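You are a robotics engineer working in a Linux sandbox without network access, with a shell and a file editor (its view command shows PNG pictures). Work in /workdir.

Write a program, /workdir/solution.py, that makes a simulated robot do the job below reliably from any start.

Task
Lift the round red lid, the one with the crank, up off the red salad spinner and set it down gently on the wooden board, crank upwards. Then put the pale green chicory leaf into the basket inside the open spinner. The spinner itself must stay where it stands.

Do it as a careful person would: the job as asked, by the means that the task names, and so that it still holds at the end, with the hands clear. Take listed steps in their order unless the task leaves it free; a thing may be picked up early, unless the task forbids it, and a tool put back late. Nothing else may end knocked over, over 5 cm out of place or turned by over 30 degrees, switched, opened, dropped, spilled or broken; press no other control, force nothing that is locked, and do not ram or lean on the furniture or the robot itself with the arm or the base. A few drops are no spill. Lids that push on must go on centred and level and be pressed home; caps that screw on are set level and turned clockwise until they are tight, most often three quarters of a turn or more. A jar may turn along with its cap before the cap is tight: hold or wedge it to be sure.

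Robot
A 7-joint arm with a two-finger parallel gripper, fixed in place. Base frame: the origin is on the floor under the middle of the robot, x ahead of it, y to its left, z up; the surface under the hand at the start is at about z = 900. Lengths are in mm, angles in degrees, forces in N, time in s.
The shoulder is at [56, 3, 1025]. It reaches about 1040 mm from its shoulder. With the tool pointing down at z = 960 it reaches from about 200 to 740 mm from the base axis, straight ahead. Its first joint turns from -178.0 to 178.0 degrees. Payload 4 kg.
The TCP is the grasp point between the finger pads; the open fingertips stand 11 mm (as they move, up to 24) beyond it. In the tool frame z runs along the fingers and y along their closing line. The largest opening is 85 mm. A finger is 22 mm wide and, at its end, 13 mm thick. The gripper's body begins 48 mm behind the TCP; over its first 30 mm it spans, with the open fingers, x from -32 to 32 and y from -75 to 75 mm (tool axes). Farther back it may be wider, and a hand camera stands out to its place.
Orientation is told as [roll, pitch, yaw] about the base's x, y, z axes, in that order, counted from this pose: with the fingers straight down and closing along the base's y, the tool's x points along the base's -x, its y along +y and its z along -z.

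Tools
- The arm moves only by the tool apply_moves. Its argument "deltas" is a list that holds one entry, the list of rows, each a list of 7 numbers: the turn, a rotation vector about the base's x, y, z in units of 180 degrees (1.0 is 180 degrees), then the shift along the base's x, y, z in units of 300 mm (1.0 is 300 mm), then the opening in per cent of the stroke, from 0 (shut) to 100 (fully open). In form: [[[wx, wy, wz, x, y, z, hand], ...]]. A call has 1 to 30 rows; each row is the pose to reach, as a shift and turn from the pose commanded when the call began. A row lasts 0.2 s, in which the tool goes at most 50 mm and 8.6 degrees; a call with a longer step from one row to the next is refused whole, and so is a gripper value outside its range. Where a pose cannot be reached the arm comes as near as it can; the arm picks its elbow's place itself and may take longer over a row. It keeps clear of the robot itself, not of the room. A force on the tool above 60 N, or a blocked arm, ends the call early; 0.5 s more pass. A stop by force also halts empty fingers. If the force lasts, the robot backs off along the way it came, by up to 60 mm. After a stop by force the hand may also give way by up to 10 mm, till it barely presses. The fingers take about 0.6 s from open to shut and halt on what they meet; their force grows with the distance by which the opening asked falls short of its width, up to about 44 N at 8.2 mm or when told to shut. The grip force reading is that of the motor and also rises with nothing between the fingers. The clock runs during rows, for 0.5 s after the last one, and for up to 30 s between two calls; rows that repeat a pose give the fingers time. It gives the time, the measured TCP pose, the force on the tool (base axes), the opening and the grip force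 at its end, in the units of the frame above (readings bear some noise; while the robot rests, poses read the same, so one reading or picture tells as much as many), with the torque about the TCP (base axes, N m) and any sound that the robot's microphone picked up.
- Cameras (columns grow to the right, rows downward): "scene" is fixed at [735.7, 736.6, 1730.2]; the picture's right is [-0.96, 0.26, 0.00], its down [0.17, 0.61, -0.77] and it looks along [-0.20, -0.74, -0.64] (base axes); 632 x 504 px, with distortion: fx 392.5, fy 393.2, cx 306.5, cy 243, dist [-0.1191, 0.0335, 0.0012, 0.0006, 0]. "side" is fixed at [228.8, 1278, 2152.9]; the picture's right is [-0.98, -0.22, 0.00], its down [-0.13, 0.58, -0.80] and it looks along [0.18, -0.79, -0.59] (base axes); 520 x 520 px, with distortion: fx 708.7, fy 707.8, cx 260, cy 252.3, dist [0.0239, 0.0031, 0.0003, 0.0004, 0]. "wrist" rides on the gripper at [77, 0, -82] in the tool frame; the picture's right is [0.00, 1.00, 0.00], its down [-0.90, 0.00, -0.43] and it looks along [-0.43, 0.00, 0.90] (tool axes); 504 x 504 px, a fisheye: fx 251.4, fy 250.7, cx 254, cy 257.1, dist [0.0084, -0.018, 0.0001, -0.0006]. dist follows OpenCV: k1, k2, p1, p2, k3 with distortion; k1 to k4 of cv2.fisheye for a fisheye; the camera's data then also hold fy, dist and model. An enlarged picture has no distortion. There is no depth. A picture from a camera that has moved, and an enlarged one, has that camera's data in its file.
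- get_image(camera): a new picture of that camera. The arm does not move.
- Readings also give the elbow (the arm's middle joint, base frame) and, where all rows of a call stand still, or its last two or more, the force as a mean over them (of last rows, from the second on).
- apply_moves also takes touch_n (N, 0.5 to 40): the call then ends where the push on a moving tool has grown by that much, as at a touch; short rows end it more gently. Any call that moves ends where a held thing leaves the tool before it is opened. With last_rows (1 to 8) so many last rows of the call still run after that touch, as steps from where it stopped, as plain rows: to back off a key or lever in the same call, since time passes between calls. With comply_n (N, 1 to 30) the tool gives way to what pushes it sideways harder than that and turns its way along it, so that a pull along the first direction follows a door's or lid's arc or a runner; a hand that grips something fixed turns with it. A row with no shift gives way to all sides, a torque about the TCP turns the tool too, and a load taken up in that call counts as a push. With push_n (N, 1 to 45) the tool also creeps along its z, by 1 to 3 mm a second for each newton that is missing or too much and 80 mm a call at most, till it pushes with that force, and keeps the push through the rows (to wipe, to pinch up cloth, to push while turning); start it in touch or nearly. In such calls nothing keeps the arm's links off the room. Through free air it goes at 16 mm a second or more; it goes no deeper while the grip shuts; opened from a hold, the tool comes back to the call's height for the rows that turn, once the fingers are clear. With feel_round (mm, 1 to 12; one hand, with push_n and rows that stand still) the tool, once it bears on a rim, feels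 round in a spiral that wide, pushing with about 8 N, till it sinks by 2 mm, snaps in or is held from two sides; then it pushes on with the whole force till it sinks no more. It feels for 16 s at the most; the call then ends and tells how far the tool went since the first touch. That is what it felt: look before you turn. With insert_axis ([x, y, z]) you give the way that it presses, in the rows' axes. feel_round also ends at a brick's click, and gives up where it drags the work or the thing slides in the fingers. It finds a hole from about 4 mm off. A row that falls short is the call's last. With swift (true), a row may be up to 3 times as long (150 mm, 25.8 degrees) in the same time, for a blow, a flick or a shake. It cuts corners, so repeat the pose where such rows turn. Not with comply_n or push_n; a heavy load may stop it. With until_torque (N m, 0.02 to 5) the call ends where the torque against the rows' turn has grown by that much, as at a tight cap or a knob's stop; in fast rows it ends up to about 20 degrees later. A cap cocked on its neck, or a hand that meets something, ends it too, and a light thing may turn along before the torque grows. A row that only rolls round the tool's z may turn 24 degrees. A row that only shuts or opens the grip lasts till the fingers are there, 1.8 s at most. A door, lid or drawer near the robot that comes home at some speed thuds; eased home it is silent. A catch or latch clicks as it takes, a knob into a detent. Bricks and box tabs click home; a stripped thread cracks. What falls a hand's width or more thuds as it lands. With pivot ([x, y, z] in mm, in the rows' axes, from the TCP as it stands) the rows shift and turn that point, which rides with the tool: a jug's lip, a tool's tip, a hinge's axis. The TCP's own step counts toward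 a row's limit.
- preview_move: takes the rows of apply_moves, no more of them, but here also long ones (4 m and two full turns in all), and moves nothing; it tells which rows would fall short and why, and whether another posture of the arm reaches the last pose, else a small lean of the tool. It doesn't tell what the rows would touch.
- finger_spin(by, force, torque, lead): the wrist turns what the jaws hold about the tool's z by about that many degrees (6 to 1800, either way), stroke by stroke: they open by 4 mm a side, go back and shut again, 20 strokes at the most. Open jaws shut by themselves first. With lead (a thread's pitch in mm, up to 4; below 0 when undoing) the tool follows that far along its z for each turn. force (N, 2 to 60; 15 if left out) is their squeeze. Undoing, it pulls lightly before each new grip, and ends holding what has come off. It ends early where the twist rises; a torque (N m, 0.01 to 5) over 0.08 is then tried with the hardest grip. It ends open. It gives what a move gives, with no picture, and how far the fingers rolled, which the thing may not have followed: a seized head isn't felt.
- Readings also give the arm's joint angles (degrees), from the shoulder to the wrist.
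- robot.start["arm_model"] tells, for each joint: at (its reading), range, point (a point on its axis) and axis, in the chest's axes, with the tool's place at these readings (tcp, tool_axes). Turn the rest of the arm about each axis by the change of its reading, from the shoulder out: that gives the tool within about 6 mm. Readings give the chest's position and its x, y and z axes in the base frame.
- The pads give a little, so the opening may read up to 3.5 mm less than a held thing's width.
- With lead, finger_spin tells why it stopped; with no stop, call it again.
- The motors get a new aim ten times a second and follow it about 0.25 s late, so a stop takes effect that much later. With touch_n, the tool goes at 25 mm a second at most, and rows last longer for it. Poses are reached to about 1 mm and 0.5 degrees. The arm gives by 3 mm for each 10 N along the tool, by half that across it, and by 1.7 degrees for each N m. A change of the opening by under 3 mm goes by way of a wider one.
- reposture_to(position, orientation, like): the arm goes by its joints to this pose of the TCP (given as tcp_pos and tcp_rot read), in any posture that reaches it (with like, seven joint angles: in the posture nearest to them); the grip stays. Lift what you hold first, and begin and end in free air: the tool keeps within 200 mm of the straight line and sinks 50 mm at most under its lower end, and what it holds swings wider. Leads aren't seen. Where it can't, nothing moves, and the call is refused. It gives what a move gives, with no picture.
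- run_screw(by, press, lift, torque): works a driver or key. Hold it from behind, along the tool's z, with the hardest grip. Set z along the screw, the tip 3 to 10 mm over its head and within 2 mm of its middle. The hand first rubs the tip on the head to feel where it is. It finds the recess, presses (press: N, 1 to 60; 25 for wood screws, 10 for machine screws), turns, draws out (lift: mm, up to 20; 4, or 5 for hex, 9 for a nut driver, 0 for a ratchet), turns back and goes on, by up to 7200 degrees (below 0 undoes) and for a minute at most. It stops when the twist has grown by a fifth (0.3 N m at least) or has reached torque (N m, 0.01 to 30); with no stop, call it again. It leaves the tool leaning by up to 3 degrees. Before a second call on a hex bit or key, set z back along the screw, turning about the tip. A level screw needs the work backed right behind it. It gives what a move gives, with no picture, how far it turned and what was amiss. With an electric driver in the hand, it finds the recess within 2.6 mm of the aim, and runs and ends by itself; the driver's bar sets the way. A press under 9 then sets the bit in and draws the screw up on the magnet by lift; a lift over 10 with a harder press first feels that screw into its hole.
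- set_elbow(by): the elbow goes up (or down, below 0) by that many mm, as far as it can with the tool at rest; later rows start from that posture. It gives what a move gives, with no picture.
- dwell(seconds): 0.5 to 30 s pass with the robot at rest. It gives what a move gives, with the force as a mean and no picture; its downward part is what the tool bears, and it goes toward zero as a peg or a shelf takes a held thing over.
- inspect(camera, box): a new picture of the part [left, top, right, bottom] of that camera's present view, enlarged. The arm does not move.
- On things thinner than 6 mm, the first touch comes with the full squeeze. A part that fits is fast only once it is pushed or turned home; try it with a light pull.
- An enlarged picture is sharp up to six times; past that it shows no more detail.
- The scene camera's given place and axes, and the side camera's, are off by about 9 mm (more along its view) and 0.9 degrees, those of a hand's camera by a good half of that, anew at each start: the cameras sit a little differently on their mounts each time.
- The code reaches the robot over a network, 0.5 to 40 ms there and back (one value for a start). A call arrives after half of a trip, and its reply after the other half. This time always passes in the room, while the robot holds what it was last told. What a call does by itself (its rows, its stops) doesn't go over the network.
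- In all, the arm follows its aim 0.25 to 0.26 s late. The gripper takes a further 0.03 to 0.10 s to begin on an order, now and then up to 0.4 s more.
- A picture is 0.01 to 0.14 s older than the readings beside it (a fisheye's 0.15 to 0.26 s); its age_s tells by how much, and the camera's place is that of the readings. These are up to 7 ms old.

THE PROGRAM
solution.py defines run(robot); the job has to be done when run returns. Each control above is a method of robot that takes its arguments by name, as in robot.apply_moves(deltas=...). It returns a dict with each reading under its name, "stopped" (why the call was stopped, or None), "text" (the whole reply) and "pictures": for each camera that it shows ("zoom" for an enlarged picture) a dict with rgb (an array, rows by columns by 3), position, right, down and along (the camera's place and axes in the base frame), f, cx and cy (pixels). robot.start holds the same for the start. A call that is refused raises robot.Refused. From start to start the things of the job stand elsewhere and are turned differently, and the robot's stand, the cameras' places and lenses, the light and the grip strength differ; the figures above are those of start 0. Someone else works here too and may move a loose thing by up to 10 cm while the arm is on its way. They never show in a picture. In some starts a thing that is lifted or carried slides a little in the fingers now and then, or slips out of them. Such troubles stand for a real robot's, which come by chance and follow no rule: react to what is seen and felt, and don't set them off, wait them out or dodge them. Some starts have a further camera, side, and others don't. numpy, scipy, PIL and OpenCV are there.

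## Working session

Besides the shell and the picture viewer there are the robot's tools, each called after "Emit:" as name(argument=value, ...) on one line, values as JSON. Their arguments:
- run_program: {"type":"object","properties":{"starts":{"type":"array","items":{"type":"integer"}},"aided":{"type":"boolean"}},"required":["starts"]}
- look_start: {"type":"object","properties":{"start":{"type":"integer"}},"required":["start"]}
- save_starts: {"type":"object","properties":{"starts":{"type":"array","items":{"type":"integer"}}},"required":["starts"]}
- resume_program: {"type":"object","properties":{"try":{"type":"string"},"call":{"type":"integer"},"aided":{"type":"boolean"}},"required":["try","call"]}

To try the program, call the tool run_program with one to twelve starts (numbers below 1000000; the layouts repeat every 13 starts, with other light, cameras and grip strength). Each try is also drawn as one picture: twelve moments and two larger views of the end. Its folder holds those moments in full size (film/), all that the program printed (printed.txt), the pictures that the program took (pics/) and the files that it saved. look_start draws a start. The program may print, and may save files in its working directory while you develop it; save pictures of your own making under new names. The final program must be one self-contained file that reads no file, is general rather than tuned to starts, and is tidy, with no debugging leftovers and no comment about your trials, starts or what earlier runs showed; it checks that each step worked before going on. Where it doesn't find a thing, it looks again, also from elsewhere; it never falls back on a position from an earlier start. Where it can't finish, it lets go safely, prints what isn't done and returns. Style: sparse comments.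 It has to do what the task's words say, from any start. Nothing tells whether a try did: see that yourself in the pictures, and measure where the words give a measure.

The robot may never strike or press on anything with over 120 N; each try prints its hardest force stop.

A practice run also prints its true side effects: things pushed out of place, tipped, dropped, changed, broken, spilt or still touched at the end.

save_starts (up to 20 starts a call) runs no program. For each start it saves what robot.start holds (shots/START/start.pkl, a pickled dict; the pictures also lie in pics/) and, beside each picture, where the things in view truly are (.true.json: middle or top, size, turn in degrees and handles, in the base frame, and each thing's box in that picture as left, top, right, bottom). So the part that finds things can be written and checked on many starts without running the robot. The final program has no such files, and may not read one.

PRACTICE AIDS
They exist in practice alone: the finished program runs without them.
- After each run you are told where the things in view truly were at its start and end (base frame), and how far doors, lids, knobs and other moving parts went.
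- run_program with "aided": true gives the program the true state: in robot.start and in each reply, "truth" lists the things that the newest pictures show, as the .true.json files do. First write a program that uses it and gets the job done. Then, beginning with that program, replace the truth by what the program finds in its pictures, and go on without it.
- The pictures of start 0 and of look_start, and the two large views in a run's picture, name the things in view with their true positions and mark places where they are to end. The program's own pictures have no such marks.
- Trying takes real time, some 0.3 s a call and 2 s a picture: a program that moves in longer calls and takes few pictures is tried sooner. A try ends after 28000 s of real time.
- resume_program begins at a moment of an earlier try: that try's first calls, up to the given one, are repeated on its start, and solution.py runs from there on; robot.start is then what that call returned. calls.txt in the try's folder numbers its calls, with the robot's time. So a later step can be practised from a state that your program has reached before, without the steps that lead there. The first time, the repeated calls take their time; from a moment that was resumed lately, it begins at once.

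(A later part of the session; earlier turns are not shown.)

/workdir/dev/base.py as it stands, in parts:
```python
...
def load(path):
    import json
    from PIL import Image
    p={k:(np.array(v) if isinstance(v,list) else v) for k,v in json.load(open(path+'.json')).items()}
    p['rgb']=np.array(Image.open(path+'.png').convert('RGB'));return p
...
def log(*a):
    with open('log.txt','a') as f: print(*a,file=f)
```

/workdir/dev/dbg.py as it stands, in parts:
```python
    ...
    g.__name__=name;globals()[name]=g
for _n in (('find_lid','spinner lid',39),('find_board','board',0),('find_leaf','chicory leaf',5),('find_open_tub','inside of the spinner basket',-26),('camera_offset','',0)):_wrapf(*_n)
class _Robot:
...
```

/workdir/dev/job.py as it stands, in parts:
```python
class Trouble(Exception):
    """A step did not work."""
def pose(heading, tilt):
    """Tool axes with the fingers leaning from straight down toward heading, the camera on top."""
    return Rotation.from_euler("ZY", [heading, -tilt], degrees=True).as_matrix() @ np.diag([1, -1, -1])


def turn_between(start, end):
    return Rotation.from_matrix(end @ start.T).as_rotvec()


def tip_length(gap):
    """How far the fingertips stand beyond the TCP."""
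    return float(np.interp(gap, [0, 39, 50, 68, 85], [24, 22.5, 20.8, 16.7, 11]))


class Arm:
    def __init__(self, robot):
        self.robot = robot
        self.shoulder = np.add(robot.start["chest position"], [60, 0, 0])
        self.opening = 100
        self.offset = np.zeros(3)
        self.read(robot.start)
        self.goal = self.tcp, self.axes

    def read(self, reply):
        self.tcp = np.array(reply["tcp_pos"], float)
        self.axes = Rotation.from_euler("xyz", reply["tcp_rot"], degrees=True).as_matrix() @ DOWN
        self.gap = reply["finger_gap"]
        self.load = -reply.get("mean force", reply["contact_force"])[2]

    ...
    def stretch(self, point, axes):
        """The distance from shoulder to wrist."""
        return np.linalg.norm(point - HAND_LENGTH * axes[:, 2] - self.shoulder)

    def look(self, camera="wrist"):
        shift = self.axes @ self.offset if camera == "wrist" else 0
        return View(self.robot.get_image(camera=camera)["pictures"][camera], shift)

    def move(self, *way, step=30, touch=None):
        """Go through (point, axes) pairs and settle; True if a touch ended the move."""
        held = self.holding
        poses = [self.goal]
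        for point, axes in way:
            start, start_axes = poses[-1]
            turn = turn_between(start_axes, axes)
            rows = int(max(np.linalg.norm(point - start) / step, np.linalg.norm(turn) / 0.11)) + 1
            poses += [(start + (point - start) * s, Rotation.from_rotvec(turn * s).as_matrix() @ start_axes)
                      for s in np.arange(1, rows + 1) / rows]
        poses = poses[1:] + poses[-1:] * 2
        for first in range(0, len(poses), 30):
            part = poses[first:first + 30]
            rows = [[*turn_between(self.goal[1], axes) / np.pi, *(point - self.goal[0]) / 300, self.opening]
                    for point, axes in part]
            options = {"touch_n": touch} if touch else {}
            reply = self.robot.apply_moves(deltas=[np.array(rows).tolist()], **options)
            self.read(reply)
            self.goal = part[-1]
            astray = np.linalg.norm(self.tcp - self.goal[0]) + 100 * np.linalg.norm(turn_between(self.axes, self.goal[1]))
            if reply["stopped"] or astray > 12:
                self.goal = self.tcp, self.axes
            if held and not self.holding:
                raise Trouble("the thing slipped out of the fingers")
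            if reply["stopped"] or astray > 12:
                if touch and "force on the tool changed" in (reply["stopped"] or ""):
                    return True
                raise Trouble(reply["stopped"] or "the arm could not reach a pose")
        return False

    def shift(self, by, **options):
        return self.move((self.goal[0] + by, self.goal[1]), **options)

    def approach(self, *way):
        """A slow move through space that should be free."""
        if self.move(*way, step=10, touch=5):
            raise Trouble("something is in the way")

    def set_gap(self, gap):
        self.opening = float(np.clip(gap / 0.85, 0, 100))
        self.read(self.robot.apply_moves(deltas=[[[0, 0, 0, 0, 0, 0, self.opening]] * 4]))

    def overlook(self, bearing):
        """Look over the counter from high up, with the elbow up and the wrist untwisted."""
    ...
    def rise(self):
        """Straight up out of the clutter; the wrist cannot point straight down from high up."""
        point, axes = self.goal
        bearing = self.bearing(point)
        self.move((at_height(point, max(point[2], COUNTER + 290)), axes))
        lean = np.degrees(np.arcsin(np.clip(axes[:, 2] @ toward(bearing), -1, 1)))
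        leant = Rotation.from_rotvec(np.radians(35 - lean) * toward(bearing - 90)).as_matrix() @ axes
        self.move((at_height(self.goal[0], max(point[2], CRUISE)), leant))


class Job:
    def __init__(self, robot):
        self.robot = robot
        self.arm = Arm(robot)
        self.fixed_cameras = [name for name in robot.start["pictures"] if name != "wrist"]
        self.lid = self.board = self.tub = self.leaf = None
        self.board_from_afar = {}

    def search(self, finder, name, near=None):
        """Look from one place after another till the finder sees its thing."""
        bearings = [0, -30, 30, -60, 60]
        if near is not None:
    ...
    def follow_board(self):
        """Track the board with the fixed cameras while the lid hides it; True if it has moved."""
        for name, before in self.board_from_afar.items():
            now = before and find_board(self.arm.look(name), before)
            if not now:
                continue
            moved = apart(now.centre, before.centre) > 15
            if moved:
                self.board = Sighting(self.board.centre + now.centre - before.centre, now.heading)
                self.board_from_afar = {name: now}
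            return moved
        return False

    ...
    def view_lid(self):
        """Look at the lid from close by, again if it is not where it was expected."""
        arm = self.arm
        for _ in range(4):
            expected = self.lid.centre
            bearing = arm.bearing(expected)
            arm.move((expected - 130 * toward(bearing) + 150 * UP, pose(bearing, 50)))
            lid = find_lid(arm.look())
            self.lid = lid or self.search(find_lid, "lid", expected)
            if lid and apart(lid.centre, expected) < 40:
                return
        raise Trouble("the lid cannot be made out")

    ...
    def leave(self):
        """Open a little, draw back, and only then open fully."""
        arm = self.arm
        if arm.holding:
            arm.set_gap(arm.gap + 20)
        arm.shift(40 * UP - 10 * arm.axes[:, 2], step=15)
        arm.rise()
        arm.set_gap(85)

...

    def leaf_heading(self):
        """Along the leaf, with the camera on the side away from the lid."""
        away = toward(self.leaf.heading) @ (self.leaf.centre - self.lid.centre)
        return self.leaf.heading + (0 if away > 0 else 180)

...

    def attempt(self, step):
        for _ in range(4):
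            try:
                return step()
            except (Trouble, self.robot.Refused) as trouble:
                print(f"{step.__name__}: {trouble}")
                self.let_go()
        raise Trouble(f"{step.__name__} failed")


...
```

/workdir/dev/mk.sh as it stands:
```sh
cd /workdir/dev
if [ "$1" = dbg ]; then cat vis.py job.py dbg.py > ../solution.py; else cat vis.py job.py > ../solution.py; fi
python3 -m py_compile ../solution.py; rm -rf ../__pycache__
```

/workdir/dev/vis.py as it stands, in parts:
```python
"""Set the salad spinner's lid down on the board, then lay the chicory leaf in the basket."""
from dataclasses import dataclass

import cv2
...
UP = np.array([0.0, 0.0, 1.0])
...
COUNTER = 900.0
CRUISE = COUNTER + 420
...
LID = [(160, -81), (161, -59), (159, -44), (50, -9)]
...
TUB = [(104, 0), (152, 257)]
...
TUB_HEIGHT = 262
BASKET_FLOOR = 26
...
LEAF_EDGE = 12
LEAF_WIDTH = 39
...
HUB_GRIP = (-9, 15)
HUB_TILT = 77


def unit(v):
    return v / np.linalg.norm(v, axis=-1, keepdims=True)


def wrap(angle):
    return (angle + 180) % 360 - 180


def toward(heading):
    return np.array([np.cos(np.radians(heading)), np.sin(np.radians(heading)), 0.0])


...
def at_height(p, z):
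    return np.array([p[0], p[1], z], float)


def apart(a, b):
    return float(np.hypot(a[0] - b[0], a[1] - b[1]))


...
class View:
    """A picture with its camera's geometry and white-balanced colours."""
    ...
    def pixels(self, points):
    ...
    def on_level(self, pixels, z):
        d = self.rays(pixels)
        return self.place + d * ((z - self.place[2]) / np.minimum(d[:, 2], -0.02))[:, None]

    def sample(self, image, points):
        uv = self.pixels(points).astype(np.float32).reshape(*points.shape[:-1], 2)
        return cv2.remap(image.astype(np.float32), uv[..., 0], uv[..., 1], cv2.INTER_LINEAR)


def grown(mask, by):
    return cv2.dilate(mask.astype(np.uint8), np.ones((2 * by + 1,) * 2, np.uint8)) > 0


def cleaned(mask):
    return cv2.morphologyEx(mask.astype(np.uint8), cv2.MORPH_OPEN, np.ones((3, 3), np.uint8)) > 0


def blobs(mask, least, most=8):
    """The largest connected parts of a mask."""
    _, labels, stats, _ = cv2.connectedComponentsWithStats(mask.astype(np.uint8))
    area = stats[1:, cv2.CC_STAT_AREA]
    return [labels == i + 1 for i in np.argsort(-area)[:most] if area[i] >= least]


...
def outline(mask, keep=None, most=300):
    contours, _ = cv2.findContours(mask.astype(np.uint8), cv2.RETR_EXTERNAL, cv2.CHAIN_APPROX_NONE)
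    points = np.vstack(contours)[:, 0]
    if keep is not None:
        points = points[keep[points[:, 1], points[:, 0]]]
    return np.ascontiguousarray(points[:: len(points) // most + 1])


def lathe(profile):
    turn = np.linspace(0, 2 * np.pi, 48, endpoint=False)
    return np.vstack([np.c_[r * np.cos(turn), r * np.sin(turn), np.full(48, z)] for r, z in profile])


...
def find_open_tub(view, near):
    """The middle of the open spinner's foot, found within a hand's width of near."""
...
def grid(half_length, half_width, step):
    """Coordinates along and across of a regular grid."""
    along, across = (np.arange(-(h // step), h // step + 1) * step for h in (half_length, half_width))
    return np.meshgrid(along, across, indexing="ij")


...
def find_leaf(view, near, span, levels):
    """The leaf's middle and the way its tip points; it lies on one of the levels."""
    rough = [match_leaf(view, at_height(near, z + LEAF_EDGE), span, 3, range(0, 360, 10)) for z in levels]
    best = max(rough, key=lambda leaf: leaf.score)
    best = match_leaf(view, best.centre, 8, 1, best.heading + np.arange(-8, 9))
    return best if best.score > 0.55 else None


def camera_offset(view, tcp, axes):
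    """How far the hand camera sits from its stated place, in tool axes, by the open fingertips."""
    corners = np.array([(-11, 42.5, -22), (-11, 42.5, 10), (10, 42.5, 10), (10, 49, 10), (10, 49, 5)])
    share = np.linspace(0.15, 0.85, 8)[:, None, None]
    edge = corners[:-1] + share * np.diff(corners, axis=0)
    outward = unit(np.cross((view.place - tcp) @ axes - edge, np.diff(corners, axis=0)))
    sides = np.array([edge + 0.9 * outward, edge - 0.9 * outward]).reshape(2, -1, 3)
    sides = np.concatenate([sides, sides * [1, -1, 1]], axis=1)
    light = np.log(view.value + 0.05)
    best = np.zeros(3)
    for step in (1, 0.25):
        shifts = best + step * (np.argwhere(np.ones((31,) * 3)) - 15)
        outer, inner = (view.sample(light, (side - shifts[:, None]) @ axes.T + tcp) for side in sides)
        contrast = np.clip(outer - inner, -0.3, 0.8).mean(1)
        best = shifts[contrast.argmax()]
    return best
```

```bash
cd /workdir; cp dev/job.py dev/job_v1.py; cp dev/vis.py dev/vis_v1.py; cat > /tmp/ed.py <<'E'
import re
v=open('dev/vis.py').read()
v=v.replace("from dataclasses import dataclass\n","from contextlib import suppress\nfrom dataclasses import dataclass\n")
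v=v.replace("HUB_TILT = 77\n","""HUB_TILT = 77
# The hand, its camera and the wrist as balls: x, y, z in the tool frame and radius.
HAND = np.array([(0, 38, 5, 14), (0, -38, 5, 14), (0, 48, -45, 27), (0, -48, -45, 27), (77, 0, -88, 36),
                 (0, 0, -100, 50), (0, 0, -150, 55), (0, 0, -200, 58), (0, 0, -250, 62), (0, 0, -300, 65)])
""")
v=v.replace('''def camera_offset(''','''def leaf_offside(view, place, heading):
    """How far the leaf's middle line lies to the left of a place, from both of its edges."""
    along, across = grid(10, 30, 0.2)
    points = place + along[..., None] * toward(heading) + across[..., None] * toward(heading + 90)
    yellow = view.sample(view.rgb[..., 1] - view.rgb[..., 2], points).mean(0)
    slope = np.convolve(np.gradient(yellow), np.hanning(9), "same")
    right = across[0, np.argmax(slope * (np.abs(across[0] + LEAF_WIDTH / 2) < 5))]
    left = across[0, np.argmin(slope * (np.abs(across[0] - LEAF_WIDTH / 2) < 5))]
    return (left + right) / 2


def leaf_down_in(view, tub):
    """Whether the leaf shows through the basket's mouth, small enough to lie at its bottom."""
    mouth = np.zeros(view.green.shape, np.uint8)
    rim = view.pixels(lathe([(135, TUB_HEIGHT)]) + tub)
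    cv2.fillConvexPoly(mouth, cv2.convexHull(rim.astype(np.int32)), 1)
    for part in blobs(grown(cleaned((view.green > 0.4) & (mouth > 0)), 4), 150, 1):
        flat = view.on_level(outline(part), COUNTER + BASKET_FLOOR)[:, :2]
        return 40 < max(cv2.minAreaRect(flat.astype(np.float32))[1]) < 190
    return False


def camera_offset(''')
open('dev/vis.py','w').write(v)

j=open('dev/job.py').read()
a=j.index("    def leaf_heading(self):");b=j.index("    def attempt(self, step):")
j=j[:a]+'''    def clearance(self, point, axes):
        """The room between the hand and the spinner or the lid."""
        balls = point + HAND[:, :3] @ axes.T
        crank = self.lid.centre + 100 * toward(self.lid.heading)
        bodies = [(self.tub, [*TUB, (0, 270)]), (self.lid.centre, [*LID, (0, 25)]), (crank, [(15, 0), (15, 90)])]
        gaps = []
        for origin, profile in bodies:
            flat = np.c_[np.hypot(*(balls - origin)[:, :2].T), balls[:, 2] - origin[2]]
            section = np.float32([*profile, (-9, profile[-1][1]), (-9, profile[0][1])])
            gaps += [-cv2.pointPolygonTest(section, tuple(p), True) - r for p, r in zip(flat, HAND[:, 3])]
        return min(gaps)

    def leaf_pose(self, heading, tilt, gap=LEAF_WIDTH):
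        """The fingertips on the leaf's support, on either side of its widest part."""
        axes = pose(heading, tilt)
        station = self.leaf.centre - 7 * toward(self.leaf.heading) - LEAF_EDGE * UP
        corner = tip_length(gap) * axes[:, 2] - 11 * np.sign(tilt) * axes[:, 0]
        return station - corner - 7 * np.sign(tilt) * toward(heading), axes

    def leaf_lean(self):
        """The most upright heading and tilt along the leaf that has room and has not met anything."""
        arm = self.arm
        options = []
        for heading in (self.leaf.heading, self.leaf.heading + 180):
            for tilt in range(-30, 50, 10):
                point, axes = self.leaf_pose(heading, tilt)
                twist = abs(wrap(heading - arm.bearing(point)))
                stations = [point - back * axes[:, 2] for back in (0, 40, 80, 130, 180, 240)]
                if twist > 165 or not all(290 < arm.stretch(p, axes) < 730 for p in stations):
                    continue
                room = min(self.clearance(p, axes) for p in stations)
                met = sum(apart(place, self.leaf.centre) < 30 and np.linalg.norm(turn_between(tried, axes)) < 0.3
                          for place, tried in self.blocked)
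                options.append((abs(tilt) + 4 * max(0, 15 - room) + 60 * met, room, heading, tilt))
        if not options:
            raise Trouble("the leaf is out of reach")
        return min(options)[1:]

    def roll(self, start, *stops):
        """Waypoints through (point, heading, tilt) stops that keep the wrist from winding up."""
        stops = [np.r_[point, wrap(heading - self.arm.bearing(point)), tilt]
                 for point, heading, tilt in (start, *stops)]
        states = [a + s * (b - a) for a, b in zip(stops, stops[1:]) for s in (0.5, 1)]
        return [(state[:3], pose(self.arm.bearing(state[:3]) + state[3], state[4])) for state in states]

    def view_leaf(self, span):
        """Find the leaf again from where the hand is."""
        levels = np.unique(np.maximum(self.leaf.centre[2] - LEAF_EDGE + np.arange(-44, 45, 11), COUNTER))
        before, leaf = self.leaf, find_leaf(self.arm.look(), self.leaf.centre, span, levels)
        if not leaf:
            raise Trouble("the leaf is not where it was seen")
        self.leaf = leaf
        return apart(leaf.centre, before.centre)

    def along_leaf(self, heading):
        return heading + wrap(2 * (self.leaf.heading - heading)) / 2

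    def reach_for_leaf(self):
        """Come in along the fingers, looking on the way, till the hand hovers near the leaf."""
        arm = self.arm
        self.leaf = self.search(self.leaf_below, "leaf", self.leaf and self.leaf.centre)
        room, heading, tilt = self.leaf_lean()
        point, axes = self.leaf_pose(heading, tilt)
        high = point - axes[:, 2] * (COUNTER + 300 - point[2]) / -axes[2, 2]
        arm.move(*self.roll((arm.tcp, arm.bearing(arm.tcp), 35), (high, heading, tilt)))
        for back in (170, 80, 80, 80, 80):
            heading = self.along_leaf(heading)
            point, axes = self.leaf_pose(heading, tilt)
            level = point - axes[:, 2] * (arm.goal[0][2] - point[2]) / -axes[2, 2]
            arm.trail = [(point - axes[:, 2] * (COUNTER + 300 - point[2]) / -axes[2, 2], axes)]
            self.enter((level, axes), (point - back * axes[:, 2], axes))
            if self.view_leaf(130) < 8 and back < 100:
                break
        return self.along_leaf(heading), tilt

    def enter(self, *way):
        try:
            self.arm.approach(*way)
        except Trouble:
            self.blocked.append((self.leaf.centre, way[-1][1]))
            raise

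    def feel_down(self, point, axes):
        """Go along the fingers till they touch, at about the given point."""
        self.enter((point - 60 * axes[:, 2], axes), (point - 18 * axes[:, 2], axes))
        if not self.arm.move((point + 30 * axes[:, 2], axes), step=1.5, touch=2):
            raise Trouble("the leaf is not where it was seen")

    def level_leaf(self, heading, tilt):
        """A light pat on both edges rights a leaf that lies on its side."""
        arm = self.arm
        point, axes = self.leaf_pose(heading, tilt, 24)
        hover = arm.goal
        arm.set_gap(24)
        self.feel_down(point + 15 * UP, axes)
        arm.shift(-15 * axes[:, 2], step=2)
        arm.move(hover)
        arm.set_gap(56)
        self.view_leaf(40)

    def grip_leaf(self):
        arm = self.arm
        heading, tilt = self.reach_for_leaf()
        if self.leaf_touched:
            self.level_leaf(heading, tilt)
        self.leaf_touched = True
        arm.set_gap(56)
        self.feel_down(*self.leaf_pose(self.along_leaf(heading), tilt, 56))
        support = self.leaf.centre[2] - LEAF_EDGE + arm.tcp[2] - self.leaf_pose(heading, tilt, 56)[0][2]
        arm.shift(-4 * arm.axes[:, 2])
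        view = arm.look()
        leaf = find_leaf(view, arm.tcp + 20 * arm.axes[:, 2], 30, [support])
        if not leaf:
            raise Trouble("the leaf is not between the fingers")
        self.leaf, heading = leaf, leaf.heading + (0 if toward(leaf.heading) @ arm.axes[:, 0] > 0 else 180)
        middle = leaf.centre - 7 * toward(leaf.heading) - 4 * UP
        leaf.centre = leaf.centre + leaf_offside(view, middle, heading) * toward(heading + 90)
        point, axes = self.leaf_pose(heading, tilt)
        if np.linalg.norm(point - arm.tcp) > 25:
            raise Trouble("the leaf is not between the fingers")
        # The leaf rolls over if one finger meets it first.
        arm.settle(point + 0.3 * UP, axes)
        for gap in (45, 41, 37.5, 30):
            arm.set_gap(gap)
        if not 34 < arm.gap < 44:
            raise Trouble("the fingers missed the leaf")
        return heading, tilt

    def way_into_basket(self):
        """Poses down the tub's axis, as upright as the arm's reach allows."""
        bearing = self.arm.bearing(self.tub)
        way = []
        for back, height in ((40, 340), (10, 230), (5, 140), (5, 70), (5, 35)):
            point = self.tub - back * toward(bearing) + height * UP
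            tilts = np.arange(max(0.15 * (height - 200), 0), 60)
            tilt = next((t for t in tilts if self.arm.stretch(point, pose(bearing, t)) < 729), None)
            if tilt is None:
                raise Trouble("the basket is out of reach")
            way.append((point, bearing, tilt))
        return way

    def follow_tub(self):
        tub = find_open_tub(self.arm.look(), self.tub)
        if tub and apart(tub.centre, self.tub) > 12:
            self.tub = tub.centre

    def carry_leaf(self, heading, tilt):
        """Out along the fingers, up, and across to above the basket."""
        arm = self.arm
        point, axes = arm.goal
        over = self.way_into_basket()[0]
        out = point - (240 if tilt else 110) * axes[:, 2]
        twist = wrap(heading - arm.bearing(point))
        high = at_height(out, COUNTER + 310)
        near = self.tub + 230 * unit(at_height(out - self.tub, 0)) + 340 * UP
        stops = [(high, heading - 0.45 * twist, tilt / 2)]
        if apart(out, self.tub) > 280:
            stops.append((near, arm.bearing(near) + 0.2 * twist, 15))
        arm.trail = [(out, axes)]
        arm.move((point - 15 * axes[:, 2], axes), (out, axes), *self.roll((out, heading, tilt), *stops, over), step=48)

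    def move_leaf(self):
        arm = self.arm
        if self.leaf_touched and self.leaf_in_basket():
            return
        self.carry_leaf(*self.grip_leaf())
        self.follow_tub()
        way = arm.trail = [(point, pose(bearing, tilt)) for point, bearing, tilt in self.way_into_basket()]
        arm.move(*way[:3])
        arm.approach(way[3])
        arm.move(way[4], step=2.5, touch=2.5)
        arm.set_gap(arm.gap + 18)
        arm.retreat()
        if not self.leaf_in_basket():
            raise Trouble("the leaf is not to be seen in the basket")

    def leaf_in_basket(self):
        arm = self.arm
        point, bearing, tilt = self.way_into_basket()[0]
        if apart(arm.tcp, point) > 20:
            arm.overlook(bearing)
        arm.set_gap(85)
        for aside in (0, 50, -50):
            arm.move((point + aside * toward(bearing + 90), pose(bearing, tilt)))
            if leaf_down_in(arm.look(), self.tub):
                return True
        return False

    def let_go(self):
        """Put down whatever is still held, open the hand and leave."""
        arm = self.arm
        if arm.holding:
            with suppress(Trouble):
                arm.move((at_height(arm.goal[0], COUNTER), arm.goal[1]), step=4, touch=6)
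        self.leave()

'''+j[b:]
j=j.replace('''        arm.shift(40 * UP - 10 * arm.axes[:, 2], step=15)
        arm.rise()''','''        if arm.trail:
            arm.retreat()
        else:
            arm.shift(40 * UP - 10 * arm.axes[:, 2], step=15)
        arm.rise()''')
j=j.replace('''        self.offset = np.zeros(3)
''','''        self.offset = np.zeros(3)
        self.trail = []
''')
j=j.replace('''        self.board_from_afar = {}

''','''        self.board_from_afar = {}
        self.blocked = []
        self.leaf_touched = False

''')
j=j.replace('''    def set_gap(self, gap):''','''    def settle(self, point, axes):
        """Correct small misses till the TCP is level with the point and square to it."""
        self.move((point + 0.5 * UP, axes), step=4)
        for _ in range(12):
            miss = self.tcp - point
            if abs(miss @ axes[:, 1]) < 0.3 and abs(miss[2]) < 0.35:
                return
            self.move((point - 0.4 * miss, axes))

    def retreat(self):
        """Back along the trail that led in."""
        way, self.trail = [step for step in self.trail[::-1] if step[0][2] > self.tcp[2]], []
        if way:
            self.move(*way, step=20)

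    def set_gap(self, gap):''')
j=j.replace('''        self.move((at_height(point, max(point[2], COUNTER + 290)), axes))
''','''        with suppress(Trouble):
            self.move((at_height(point, max(point[2], COUNTER + 290)), axes))
''')
j=j.replace('''        self.move((at_height(self.goal[0], max(point[2], CRUISE)), leant))''','''        inward = max(apart(point, self.shoulder) - 560, 0) * toward(bearing)
        self.move((at_height(point - inward, max(point[2], CRUISE)), leant))''')
j=j.replace("np.linalg.norm(turn) / 0.11","np.linalg.norm(turn) / 0.14").replace("apart(now.centre, before.centre) > 15","apart(now.centre, before.centre) > 25")
j=j.replace("for _ in range(4):\n            try:","for _ in range(7):\n            try:")
open('dev/job.py','w').write(j)
d=open('dev/dbg.py').read()
d=d.replace("('camera_offset','',0))","('camera_offset','',0),('leaf_offside','',0),('leaf_down_in','',0))")
open('dev/dbg.py','w').write(d)
E
python3 /tmp/ed.py; sh dev/mk.sh dbg; cat > /tmp/t.py <<'E'
import sys,glob;sys.path.insert(0,'dev')
from base import load
from vis import *
for f in ['runs/015_start9/pics/062_wrist','runs/015_start8/pics/062_wrist']:
    v=View(load(f));l=find_leaf(v,v.place,90,[900]);print(l,leaf_offside(v,l.centre-7*toward(l.heading)-4*UP,l.heading))
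import json
for r,tub in (('015_start5',(740,-264)),('015_start7',(740,-264)),('015_start9',(740,-264)),('015_start10',(705,-299)),('015_start6',(705,-299)),('015_start8',(705,-299))):
    o=[]
    for f in sorted(glob.glob(f'runs/{r}/pics/*wrist.png')):
        p=load(f[:-4])
        if apart(p['position'],tub)<260 and p['position'][2]>1200:o.append((f[-13:-10],leaf_down_in(View(p),np.r_[tub,900])))
    print(r,o)
E
python3 /tmp/t.py
```

```text
Sighting(centre=array([432.31237987,  66.97342056, 912.        ]), heading=np.int64(-135), axis=None, score=0.7905292510986328) 0.09999999999999964
Sighting(centre=array([395.23445351,  26.97068435, 912.        ]), heading=np.int64(-136), axis=None, score=0.6925485730171204) -0.5999999999999996
015_start5 [('016', False), ('018', False), ('073', True), ('075', False), ('085', True)]
015_start7 [('016', False), ('018', False), ('073', True), ('075', False), ('085', True)]
015_start9 [('016', False), ('018', True), ('073', True), ('075', False)]
015_start10 [('015', False), ('017', False), ('072', True), ('074', False)]
015_start6 [('016', False), ('018', False)]
015_start8 [('016', False), ('018', False)]
```

```bash
cd /workdir; cat > /tmp/t.py <<'E'
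import sys,glob;sys.path.insert(0,'dev')
from base import load
from vis import *
from PIL import Image
o=[]
for f in ['015_start9/pics/018','015_start5/pics/085','015_start7/pics/085']:
    p=load('runs/'+f+'_wrist');v=View(p);im=p['rgb'].copy();im[cleaned(v.green>0.4)]=(0,0,255);o.append(np.vstack([p['rgb'],im]))
Image.fromarray(np.hstack(o)).save('pics/m.png')
E
python3 /tmp/t.py
```

```text
(no output)
```

View /workdir/pics/m.png

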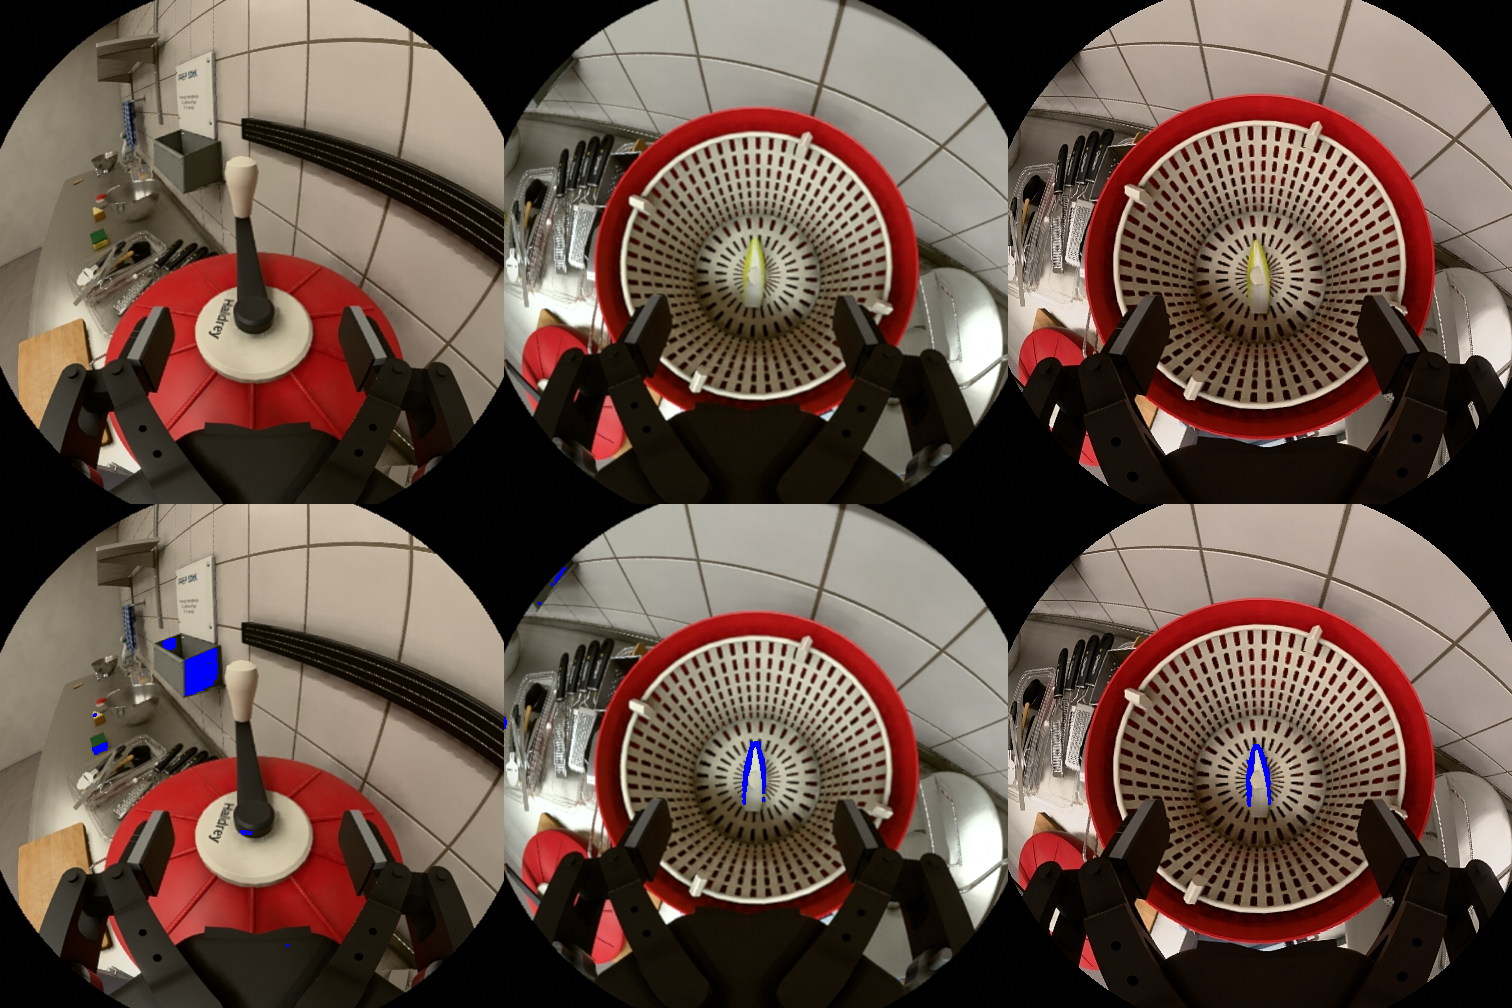

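```bash
cd /workdir; sed -i 's/cleaned((view.green > 0.4) & (mouth > 0)), 4)/cleaned((view.green > 0.4) \& (view.value > 0.25) \& (mouth > 0)), 4)/' dev/vis.py; grep -n "mouth > 0" dev/vis.py; sh dev/mk.sh dbg
```

```text
354:    for part in blobs(grown(cleaned((view.green > 0.4) & (view.value > 0.25) & (mouth > 0)), 4), 150, 1):
```

Emit:
run_program(starts=[3,8,9], aided=true)

```text
start 3: the program ran to its end; ended at 358 s after 181 calls; force stops 0; side effects: none; picture: runs/021_start3/film.png
truly, at the start (base frame, mm): spinner lid middle [776.0, -299.0, 1183.0], turned -141.0 degrees; board top [668.0, 166.0, 922.0], turned -135.0 degrees; chicory leaf middle [466.0, 28.0, 907.0], turned -135.0 degrees; flat slicer frame middle [378.0, -204.0, 917.0], turned -94.0 degrees; spiral slicer frame middle [534.0, -200.0, 980.0], turned -90.0 degrees; slicer crank middle [529.0, -269.0, 1004.0], turned to 0.0 degrees (shut 0.0, open 360.0); slicer carriage middle [529.0, -271.0, 951.0], slid to 0.0 (shut 0.0, open 95.0); left stacking bar middle [249.0, -354.0, 988.0], turned to -0.0 degrees (shut 0.0, open 175.0); black tamper middle [198.0, -346.0, 1055.0], turned -135.0 degrees; narrow plating ring middle [167.0, -290.0, 929.0], turned -135.0 degrees; shallow pull-out bin middle [480.0, -76.0, 748.0], slid to 0.0 (shut 0.0, open 220.0); wooden board middle [668.0, 166.0, 911.0], turned -135.0 degrees; steel pudding mould middle [116.0, -331.0, 935.0], turned -135.0 degrees; piping nozzle middle [116.0, -331.0, 929.0], turned -135.0 degrees; red nozzle case middle [184.0, -393.0, 943.0], turned -135.0 degrees; deep pull-out bin middle [569.0, 12.0, 736.0], slid to 0.0 (shut 0.0, open 220.0)
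truly, at the end (base frame, mm): spinner lid middle [662.0, 186.0, 965.0], turned -116.0 degrees; board top [668.0, 166.0, 922.0], turned -135.0 degrees; chicory leaf middle [648.0, -146.0, 906.0], turned -7.0 degrees; slicer crank middle [533.0, -270.0, 1004.0], turned to -0.1 degrees (shut 0.0, open 360.0); flat slicer frame middle [378.0, -204.0, 917.0], turned -94.0 degrees; spiral slicer frame middle [538.0, -201.0, 980.0], turned -91.0 degrees; slicer carriage middle [533.0, -272.0, 951.0], slid to 0.0 (shut 0.0, open 95.0); black tamper middle [198.0, -346.0, 1055.0], turned -135.0 degrees; left stacking bar middle [249.0, -354.0, 988.0], turned to -0.0 degrees (shut 0.0, open 175.0)
truly, parts that move: slicer crank turns from 0 (shut) to 360 (open) degrees: 0 at the start, -0.1 to 0 on the way, -0.1 at the end; slicer carriage slides from 0 (shut) to 95 (open) mm: 0 at the start, 0 to 0 on the way, 0 at the end; left stacking bar turns from 0 (shut) to 175 (open) degrees: -0 at the start, -0 to -0 on the way, -0 at the end; shallow pull-out bin slides from 0 (shut) to 220 (open) mm: 0 at the start, 0 to 0 on the way, 0 at the end; deep pull-out bin slides from 0 (shut) to 220 (open) mm: 0 at the start, 0 to 0 on the way, 0 at the end; spinner crank turns from 0 (shut) to 360 (open) degrees: -0 at the start, -0 to 0.9 on the way, 0.9 at the end; mill crank turns from 0 (shut) to 360 (open) degrees: -0 at the start, -0 to -0 on the way, -0 at the end; spinner basket turns from 0 (shut) to 360 (open) degrees: -0 at the start, -0 to -0 on the way, -0 at the end
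move_leaf: stopped in row 17: the held thing left the tool; the commanded pose is now the measured one
move_leaf: something is in the way
move_leaf: something is in the way
move_leaf: something is in the way
move_leaf: something is in the way
move_leaf: something is in the way
move_leaf: something is in the way
move_leaf failed
Not done: the leaf is not in the basket

start 8: the program ran to its end; ended at 252 s after 125 calls; force stops 0; side effects: none; picture: runs/021_start8/film.png
truly, at the start (base frame, mm): spinner lid middle [705.0, -299.0, 1183.0], turned -141.0 degrees; board top [597.0, 166.0, 922.0], turned -135.0 degrees; chicory leaf middle [395.0, 28.0, 907.0], turned -135.0 degrees; spiral slicer frame middle [463.0, -200.0, 980.0], turned -90.0 degrees; slicer crank middle [458.0, -269.0, 1004.0], turned to 0.0 degrees (shut 0.0, open 360.0); slicer carriage middle [458.0, -271.0, 951.0], slid to 0.0 (shut 0.0, open 95.0); flat slicer frame middle [307.0, -204.0, 917.0], turned -94.0 degrees; handled box grater middle [785.0, -117.0, 1003.0], turned 153.0 degrees; salad spinner middle [706.0, -298.0, 1031.0], turned -135.0 degrees; wooden board middle [597.0, 166.0, 911.0], turned -135.0 degrees; worn spatula middle [830.0, -105.0, 995.0], turned -28.0 degrees; spinner crank middle [799.0, -269.0, 1263.0], turned to -0.0 degrees (shut 0.0, open 360.0); black scoop middle [798.0, -56.0, 980.0], turned -24.0 degrees; shallow pull-out bin middle [409.0, -76.0, 748.0], slid to 0.0 (shut 0.0, open 220.0); deep pull-out bin middle [498.0, 12.0, 736.0], slid to 0.0 (shut 0.0, open 220.0); cream spatula middle [863.0, -115.0, 961.0], turned -26.0 degrees
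truly, at the end (base frame, mm): spinner lid middle [599.0, 179.0, 965.0], turned -113.0 degrees; board top [597.0, 166.0, 922.0], turned -135.0 degrees; chicory leaf middle [713.0, -295.0, 931.0], turned -19.0 degrees; slicer crank middle [458.0, -269.0, 1004.0], turned to 0.0 degrees (shut 0.0, open 360.0); spinner crank middle [668.0, 249.0, 1045.0], turned to 0.0 degrees (shut 0.0, open 360.0); spiral slicer frame middle [463.0, -200.0, 980.0], turned -90.0 degrees
truly, parts that move: slicer crank turns from 0 (shut) to 360 (open) degrees: 0 at the start, 0 to 0 on the way, 0 at the end; slicer carriage slides from 0 (shut) to 95 (open) mm: 0 at the start, 0 to 0 on the way, 0 at the end; spinner crank turns from 0 (shut) to 360 (open) degrees: -0 at the start, -0.4 to -0 on the way, 0 at the end; shallow pull-out bin slides from 0 (shut) to 220 (open) mm: 0 at the start, 0 to 0 on the way, 0 at the end; deep pull-out bin slides from 0 (shut) to 220 (open) mm: 0 at the start, 0 to 0 on the way, 0 at the end; mill crank turns from 0 (shut) to 360 (open) degrees: -0 at the start, -0 to -0 on the way, -0 at the end; spinner basket turns from 0 (shut) to 360 (open) degrees: -0 at the start, -0 to -0 on the way, -0 at the end; short tweezers leg turns from 0 (shut) to 6 (open) degrees: -0 at the start, -0 to -0 on the way, -0 at the end
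move_leaf: stopped in row 5: the held thing left the tool; the commanded pose is now the measured one
move_leaf: the thing slipped out of the fingers
Done.

start 9: the program ran to its end; ended at 411 s after 208 calls; force stops 0; side effects: spinner lid was dropped, not set down; picture: runs/021_start9/film.png
truly, at the start (base frame, mm): spinner lid middle [740.0, -264.0, 1183.0], turned -141.0 degrees; board top [632.0, 201.0, 922.0], turned -135.0 degrees; chicory leaf middle [431.0, 63.0, 907.0], turned -135.0 degrees; flat slicer frame middle [343.0, -168.0, 917.0], turned -94.0 degrees; spiral slicer frame middle [499.0, -164.0, 980.0], turned -90.0 degrees; slicer crank middle [494.0, -234.0, 1004.0], turned to 0.0 degrees (shut 0.0, open 360.0); slicer carriage middle [494.0, -235.0, 951.0], slid to 0.0 (shut 0.0, open 95.0); left stacking bar middle [214.0, -319.0, 988.0], turned to -0.0 degrees (shut 0.0, open 175.0); black tamper middle [162.0, -311.0, 1055.0], turned -135.0 degrees; narrow plating ring middle [132.0, -255.0, 929.0], turned -135.0 degrees; shallow pull-out bin middle [444.0, -41.0, 748.0], slid to 0.0 (shut 0.0, open 220.0); wooden board middle [632.0, 201.0, 911.0], turned -135.0 degrees; deep pull-out bin middle [534.0, 48.0, 736.0], slid to 0.0 (shut 0.0, open 220.0); red nozzle case middle [149.0, -357.0, 943.0], turned -135.0 degrees; steel pudding mould middle [81.0, -296.0, 935.0], turned -135.0 degrees; piping nozzle middle [81.0, -296.0, 929.0], turned -135.0 degrees
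truly, at the end (base frame, mm): spinner lid middle [630.0, 215.0, 965.0], turned -115.0 degrees; board top [632.0, 201.0, 922.0], turned -135.0 degrees; chicory leaf middle [436.0, 55.0, 906.0], turned -148.0 degrees; spiral slicer frame middle [499.0, -164.0, 980.0], turned -90.0 degrees; shallow pull-out bin middle [444.0, -41.0, 748.0], slid to 0.0 (shut 0.0, open 220.0); deep pull-out bin middle [534.0, 48.0, 736.0], slid to 0.0 (shut 0.0, open 220.0); wooden board middle [632.0, 201.0, 911.0], turned -135.0 degrees; flat slicer frame middle [343.0, -168.0, 917.0], turned -94.0 degrees; slicer carriage middle [494.0, -235.0, 951.0], slid to 0.0 (shut 0.0, open 95.0); slicer crank middle [494.0, -234.0, 1004.0], turned to 0.0 degrees (shut 0.0, open 360.0); spinner crank middle [697.0, 288.0, 1045.0], turned to 3.4 degrees (shut 0.0, open 360.0); handled box grater middle [820.0, -82.0, 1003.0], turned 153.0 degrees; salad spinner middle [741.0, -263.0, 1031.0], turned -135.0 degrees; spinner basket middle [741.0, -263.0, 1005.0], turned to -0.0 degrees (shut 0.0, open 360.0); left stacking bar middle [214.0, -319.0, 988.0], turned to -0.0 degrees (shut 0.0, open 175.0); black scoop middle [833.0, -21.0, 980.0], turned -24.0 degrees
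truly, parts that move: slicer crank turns from 0 (shut) to 360 (open) degrees: 0 at the start, 0 to 0 on the way, 0 at the end; slicer carriage slides from 0 (shut) to 95 (open) mm: 0 at the start, 0 to 0 on the way, 0 at the end; left stacking bar turns from 0 (shut) to 175 (open) degrees: -0 at the start, -0 to -0 on the way, -0 at the end; shallow pull-out bin slides from 0 (shut) to 220 (open) mm: 0 at the start, 0 to 0 on the way, 0 at the end; deep pull-out bin slides from 0 (shut) to 220 (open) mm: 0 at the start, 0 to 0 on the way, 0 at the end; spinner crank turns from 0 (shut) to 360 (open) degrees: -0 at the start, -0.7 to 3.5 on the way, 3.4 at the end; mill crank turns from 0 (shut) to 360 (open) degrees: -0 at the start, -0 to -0 on the way, -0 at the end; spinner basket turns from 0 (shut) to 360 (open) degrees: -0 at the start, -0 to -0 on the way, -0 at the end
move_lid: the thing slipped out of the fingers
move_leaf: the fingers missed the leaf
move_leaf: the fingers missed the leaf
move_leaf: the fingers missed the leaf
move_leaf: the fingers missed the leaf
stopped in row 3: the held thing left the tool; the commanded pose is now the measured one
Not done: the leaf is not in the basket
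```

```bash
cd /workdir; cat > dev/lg.sh <<'E'
# log lines FROM..TO of a run, shortened
grep -v "get_image\|overlook" runs/$1/log.txt | awk -v a=$2 -v b=$3 '{if($1+0>0)n=$1+0} n>=a&&n<=b' | sed -E 's/\[-?[0-9]+(,-?[0-9]+){6}\]//; s/stopped in row ([0-9]+): the force on the tool changed[a-z ]*/TOUCH\1 /; s/stopped in row ([0-9]+): the held thing left[a-z; ]*/LOST\1 /; s/<(attempt|move_leaf|grip_leaf|move_lid|run)//g; s/<(enter|reach_for_leaf)//g; s/, /,/g; s/  +/ /g; s/\[ /[/g' | cut -c1-150
E
sh dev/lg.sh 021_start9 8 125
```

```text
12 view_lid<grip_lid 23.3 [620.5,-215.2,1373.6] Fz 0.26 gap 85.0 0.1 
 > find_lid [740.1 -263.9 1221.5] h18 s1.83 [-0.3 0.6] err [0.1 0.1 -0.5]
14 grip_lid 26.1 [674.1,-277.7,1301.5] Fz 0.24 gap 85.0 0.1 
 > find_lid [740.1 -263.6 1222.1] h18 s1.36 [-0.3 0.4] err [0.1 0.4 0.1]
16 set_gap<grip_lid 28.3 [674.1,-277.8,1301.2] Fz 0.17 gap 55.5 0.0 
17 approach<grip_lid 32.8 [731.1,-265.1,1248.9] Fz 0.25 gap 55.5 0.1 rel [8.9 1.1 -65.9] t0
18 grip_lid 35.5 [730.6,-265.4,1237.2] Fz 1.0 gap 55.5 0.0 TOUCH11 [9.4 1.4 -54.2] t0
19 set_gap<grip_lid 37.0 [730.7,-265.2,1237.8] Fz 2.05 gap 33.4 33.8 rel [9.3 2.2 -54.8] t0
20 shift<grip_lid 38.7 [730.5,-265.9,1249.3] Fz -7.67 gap 33.4 33.8 rel [9.5 1.9 -55.3] t0
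21 move_lid 40.4 [730.1,-266.2,1287.3] Fz -7.23 gap 33.3 33.2 rel [4.9 0.2 -57.3] t6
 > find_board [630.1 188.9 922. ] h45 s0.97 err [-1.9 -12.1 0. ]
23 hover_lid 44.6 [628.5,192.1,1293.7] Fz 0.1 gap 0.0 26.8 LOST18 
24 shift<leave 46.2 [623.8,182.5,1335.0] Fz 0.16 gap 0.0 26.4 
25 rise<leave 47.3 [623.8,182.5,1334.9] Fz -0.11 gap 0.0 26.5 
26 rise<leave 49.3 [592.3,173.7,1335.5] Fz 0.21 gap 0.0 26.1 
27 set_gap<leave<let_go 51.2 [592.3,173.7,1335.4] Fz 0.18 gap 85.3 0.1 
28 view_lid<grip_lid 55.0 [618.1,-220.3,1371.7] Fz 0.12 gap 85.3 0.1 
 > find_lid None
 > find_lid [616.5 190.8 1000.2] h56 s1.72 [-0. 0.9] err [-0.5 1.8 -3.8]
33 view_lid<grip_lid 61.4 [494.0,148.5,1151.4] Fz -0.27 gap 85.3 0.1 
 > find_lid [617.3 189.1 1004.4] h57 s1.83 [-0.4 0.5] err [0.3 0.1 0.4]
35 grip_lid 65.6 [573.9,135.8,1085.2] Fz 0.24 gap 85.3 0.1 
 > find_lid [617.4 189.8 1004.6] h56 s1.42 [-0.5 0.2] err [0.4 0.8 0.6]
37 set_gap<grip_lid 67.3 [573.9,135.9,1085.1] Fz -0.11 gap 55.2 0.1 
38 approach<grip_lid 71.9 [612.3,184.2,1031.8] Fz -0.23 gap 55.2 0.1 rel [4.7 4.8 -66.8] t0
39 grip_lid 74.6 [612.7,183.1,1019.5] Fz 0.4 gap 55.2 0.1 TOUCH11 [4.3 5.9 -54.5] t0
40 set_gap<grip_lid 76.3 [612.3,183.4,1020.2] Fz 0.85 gap 33.8 33.3 rel [4.7 5.6 -55.2] t0
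41 shift<grip_lid 78.1 [612.9,183.6,1031.1] Fz -7.6 gap 33.8 33.9 rel [5.1 5.4 -55.1] t0
42 move_lid 79.6 [612.7,183.9,1069.3] Fz -6.96 gap 33.8 34.3 rel [5.3 6.1 -55.3] t1
 > find_board [629.6 189.3 922. ] h45 s0.58 err [-2.4 -11.7 0. ]
44 hover_lid 81.1 [625.3,211.6,1069.4] Fz -7.63 gap 33.8 34.6 rel [5.7 5.4 -55.4] t1
 > find_board [629.7 189.5 922. ] h45 s0.56 err [-2.3 -11.5 0. ]
46 hover_lid 82.3 [625.4,211.6,1069.3] Fz -7.42 gap 33.8 33.6 rel [5.6 5.4 -55.3] t1
 > find_board [629.7 189.4 922. ] h45 s0.56 err [-2.3 -11.6 0. ]
48 shift 87.7 [624.2,211.2,1020.1] Fz -4.1 gap 33.8 33.7 TOUCH23 [5.8 4.8 -55.1] t0
49 shift<bear_down 88.9 [624.4,210.5,1020.1] Fz -2.12 gap 33.8 34.0 rel [5.6 5.5 -55.1] t0
50 shift<bear_down 90.0 [624.2,210.3,1020.1] Fz 1.23 gap 33.8 33.4 rel [5.8 4.7 -55.1] t0
51 set_gap<leave 92.3 [624.2,210.3,1020.1] Fz -0.72 gap 53.7 0.1 rel [5.8 4.7 -55.1] t0
52 shift<leave 93.9 [617.9,203.5,1058.8] Fz -0.06 gap 53.7 0.1 
53 rise<leave 95.8 [616.9,204.1,1188.9] Fz 0.32 gap 53.7 0.1 
54 rise<leave 98.5 [586.9,192.8,1319.3] Fz 0.52 gap 53.7 0.1 
55 set_gap<leave 100.0 [587.0,192.6,1319.4] Fz -0.19 gap 85.4 0.0 
 > find_lid [630.5 215.6 1003.1] h48 s1.94 [-0.6 0.3] err [0.5 0.6 -0.9]
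 > find_board [629.2 189.5 922. ] h45 s0.42 err [-2.8 -11.5 0. ]
 > find_leaf [437.4 60.6 912. ] h-134 s0.77 err [5.4 1.6 1. ]
63 reach_for_leaf 115.8 [442.4,66.1,1200.1] Fz -0.41 gap 85.4 0.1 
64 approach 121.2 [441.0,66.6,1092.8] Fz -0.04 gap 85.4 0.0 
 > find_leaf [435. 62.4 912. ] h-134 s0.75 err [3. 3.4 1. ]
66 approach 126.9 [440.2,69.7,1002.6] Fz -0.18 gap 85.4 0.1 
 > find_leaf [434.3 61.7 912. ] h-133 s0.77 err [2.3 2.7 1. ]
68 set_gap 129.8 [440.2,69.7,1002.5] Fz -0.2 gap 56.4 0.0 
69 approach 133.3 [437.6,68.8,937.9] Fz 0.02 gap 56.4 0.1 rel [-5.6 -9.8 -31.9] t24
70 feel_down 136.8 [437.4,67.1,920.0] Fz 0.3 gap 56.4 0.1 TOUCH15 [-5.4 -8.1 -14. ] t24
71 shift 137.9 [438.3,67.2,924.2] Fz -0.11 gap 56.4 0.1 rel [-6.3 -8.2 -18.2] t24
 > find_leaf [435. 61.5 912.6] h-135 s0.67 err [3. 2.5 1.6]
 > leaf_offside -2.3000000000000007
73 settle 139.4 [439.2,68.6,923.7] Fz -0.3 gap 56.4 0.2 rel [-7.2 -9.6 -17.7] t24
74 set_gap 140.9 [439.2,68.6,923.7] Fz -0.05 gap 45.1 0.0 rel [-7.2 -9.6 -17.7] t24
75 set_gap 142.5 [439.2,68.6,923.7] Fz -0.07 gap 41.3 0.0 rel [-7.2 -9.6 -17.7] t24
76 set_gap 143.8 [439.2,68.6,923.7] Fz 0.11 gap 36.9 0.2 rel [-8.2 -8.6 -17.7] t25
77 set_gap 145.5 [440.1,69.0,925.2] Fz 2.56 gap 28.8 1.4 rel [-9.1 -8. -15.2] t37
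78 retreat<leave 149.3 [441.4,67.0,1199.0] Fz 0.16 gap 30.3 0.2 
79 rise<leave 150.4 [441.5,67.1,1198.9] Fz 0.09 gap 30.3 0.0 
80 rise<leave 152.3 [440.6,65.8,1319.7] Fz 0.32 gap 30.3 0.1 
81 set_gap<leave<let_go 154.0 [440.6,65.9,1319.7] Fz 0.18 gap 85.1 0.2 
84 set_gap<leaf_in_basket 164.5 [451.1,-152.6,1320.1] Fz -0.1 gap 85.1 0.2 
85 leaf_in_basket 167.5 [705.6,-248.1,1240.2] Fz 0.16 gap 85.1 0.0 
 > leaf_down_in False
87 leaf_in_basket 168.9 [720.4,-202.3,1240.5] Fz 0.23 gap 85.1 0.0 
 > leaf_down_in False
89 leaf_in_basket 170.7 [683.6,-297.5,1240.9] Fz -0.02 gap 85.1 0.1 
 > leaf_down_in False
 > find_leaf [439.6 61.5 912. ] h-142 s0.72 err [7.6 0.5 1. ]
94 reach_for_leaf 183.5 [445.0,65.7,1200.7] Fz -0.34 gap 85.1 0.0 
95 approach 188.9 [446.9,64.7,1092.8] Fz -0.45 gap 85.1 0.1 
 > find_leaf [436.1 62.5 912. ] h-142 s0.71 err [4.1 1.5 1. ]
97 approach 194.5 [442.9,65.5,1003.9] Fz -0.12 gap 85.1 0.1 
 > find_leaf [436.1 62.5 912. ] h-141 s0.74 err [4.1 1.5 1. ]
99 set_gap<level_leaf 197.0 [442.5,65.5,1003.3] Fz -0.14 gap 24.3 0.1 
100 approach 199.8 [441.7,66.2,955.6] Fz 0.04 gap 24.3 0.0 rel [-9.7 -5.2 -49.6] t27
101 feel_down<level_leaf 203.5 [440.6,66.1,935.3] Fz 1.4 gap 24.3 0.2 TOUCH16 [-10.6 -5.1 -28.3] t3
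102 shift<level_leaf 206.1 [441.3,65.7,949.3] Fz 0.01 gap 24.3 0.1 rel [-9.3 -6.7 -43.3] t24
103 level_leaf 207.4 [443.1,67.8,999.9] Fz 1.06 gap 24.3 0.0 
104 set_gap<level_leaf 208.9 [443.1,67.8,999.9] Fz -0.16 gap 56.4 0.0 
 > find_leaf [436. 61.1 912. ] h-141 s0.76 err [4. 2.1 1. ]
106 set_gap 210.9 [443.1,67.8,999.9] Fz 0.01 gap 56.4 0.1 
107 approach 214.4 [442.5,66.3,937.4] Fz -0.25 gap 56.4 0.0 rel [-10.5 -7.3 -31.4] t24
108 feel_down 217.8 [442.7,65.8,919.7] Fz 1.3 gap 56.4 0.1 TOUCH14 [-10.7 -6.8 -13.7] t24
109 shift 218.9 [442.5,65.9,923.4] Fz -0.06 gap 56.4 0.0 rel [-10.5 -6.9 -17.4] t24
 > find_leaf [436.6 62.1 912.3] h-141 s0.71 err [4.6 3.1 1.3]
 > leaf_offside -1.8000000000000007
111 settle 220.4 [441.3,67.8,923.4] Fz 0.08 gap 56.4 0.0 rel [-9.3 -8.8 -17.4] t24
112 settle 221.5 [440.8,67.7,923.2] Fz -0.11 gap 56.4 0.0 rel [-8.8 -8.7 -17.2] t24
113 set_gap 223.1 [440.8,67.7,923.2] Fz 0.07 gap 45.6 0.1 rel [-8.8 -8.7 -17.2] t24
114 set_gap 224.4 [440.8,67.7,923.2] Fz 0.04 gap 41.9 0.0 rel [-8.8 -8.7 -17.2] t24
115 set_gap 225.7 [440.8,67.7,923.2] Fz 0.16 gap 37.7 0.1 rel [-8.8 -7.7 -17.2] t26
116 set_gap 227.8 [441.2,67.5,924.7] Fz 3.14 gap 29.2 1.8 rel [-9.2 -6.5 -14.7] t38
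117 retreat<leave 231.5 [441.7,67.1,1200.3] Fz 0.43 gap 30.4 0.0 
118 rise<leave 232.6 [441.8,67.1,1200.3] Fz 0.15 gap 30.4 0.1 
119 rise<leave 234.5 [441.9,66.7,1319.9] Fz 0.26 gap 30.4 0.1 
120 set_gap<leave<let_go 236.3 [441.9,66.7,1319.9] Fz -0.05 gap 84.9 0.1 
123 set_gap<leaf_in_basket 247.1 [451.7,-151.7,1320.4] Fz 0.07 gap 84.9 0.0 
124 leaf_in_basket 250.1 [702.3,-249.7,1241.4] Fz 0.12 gap 84.9 0.1 
 > leaf_down_in False
```

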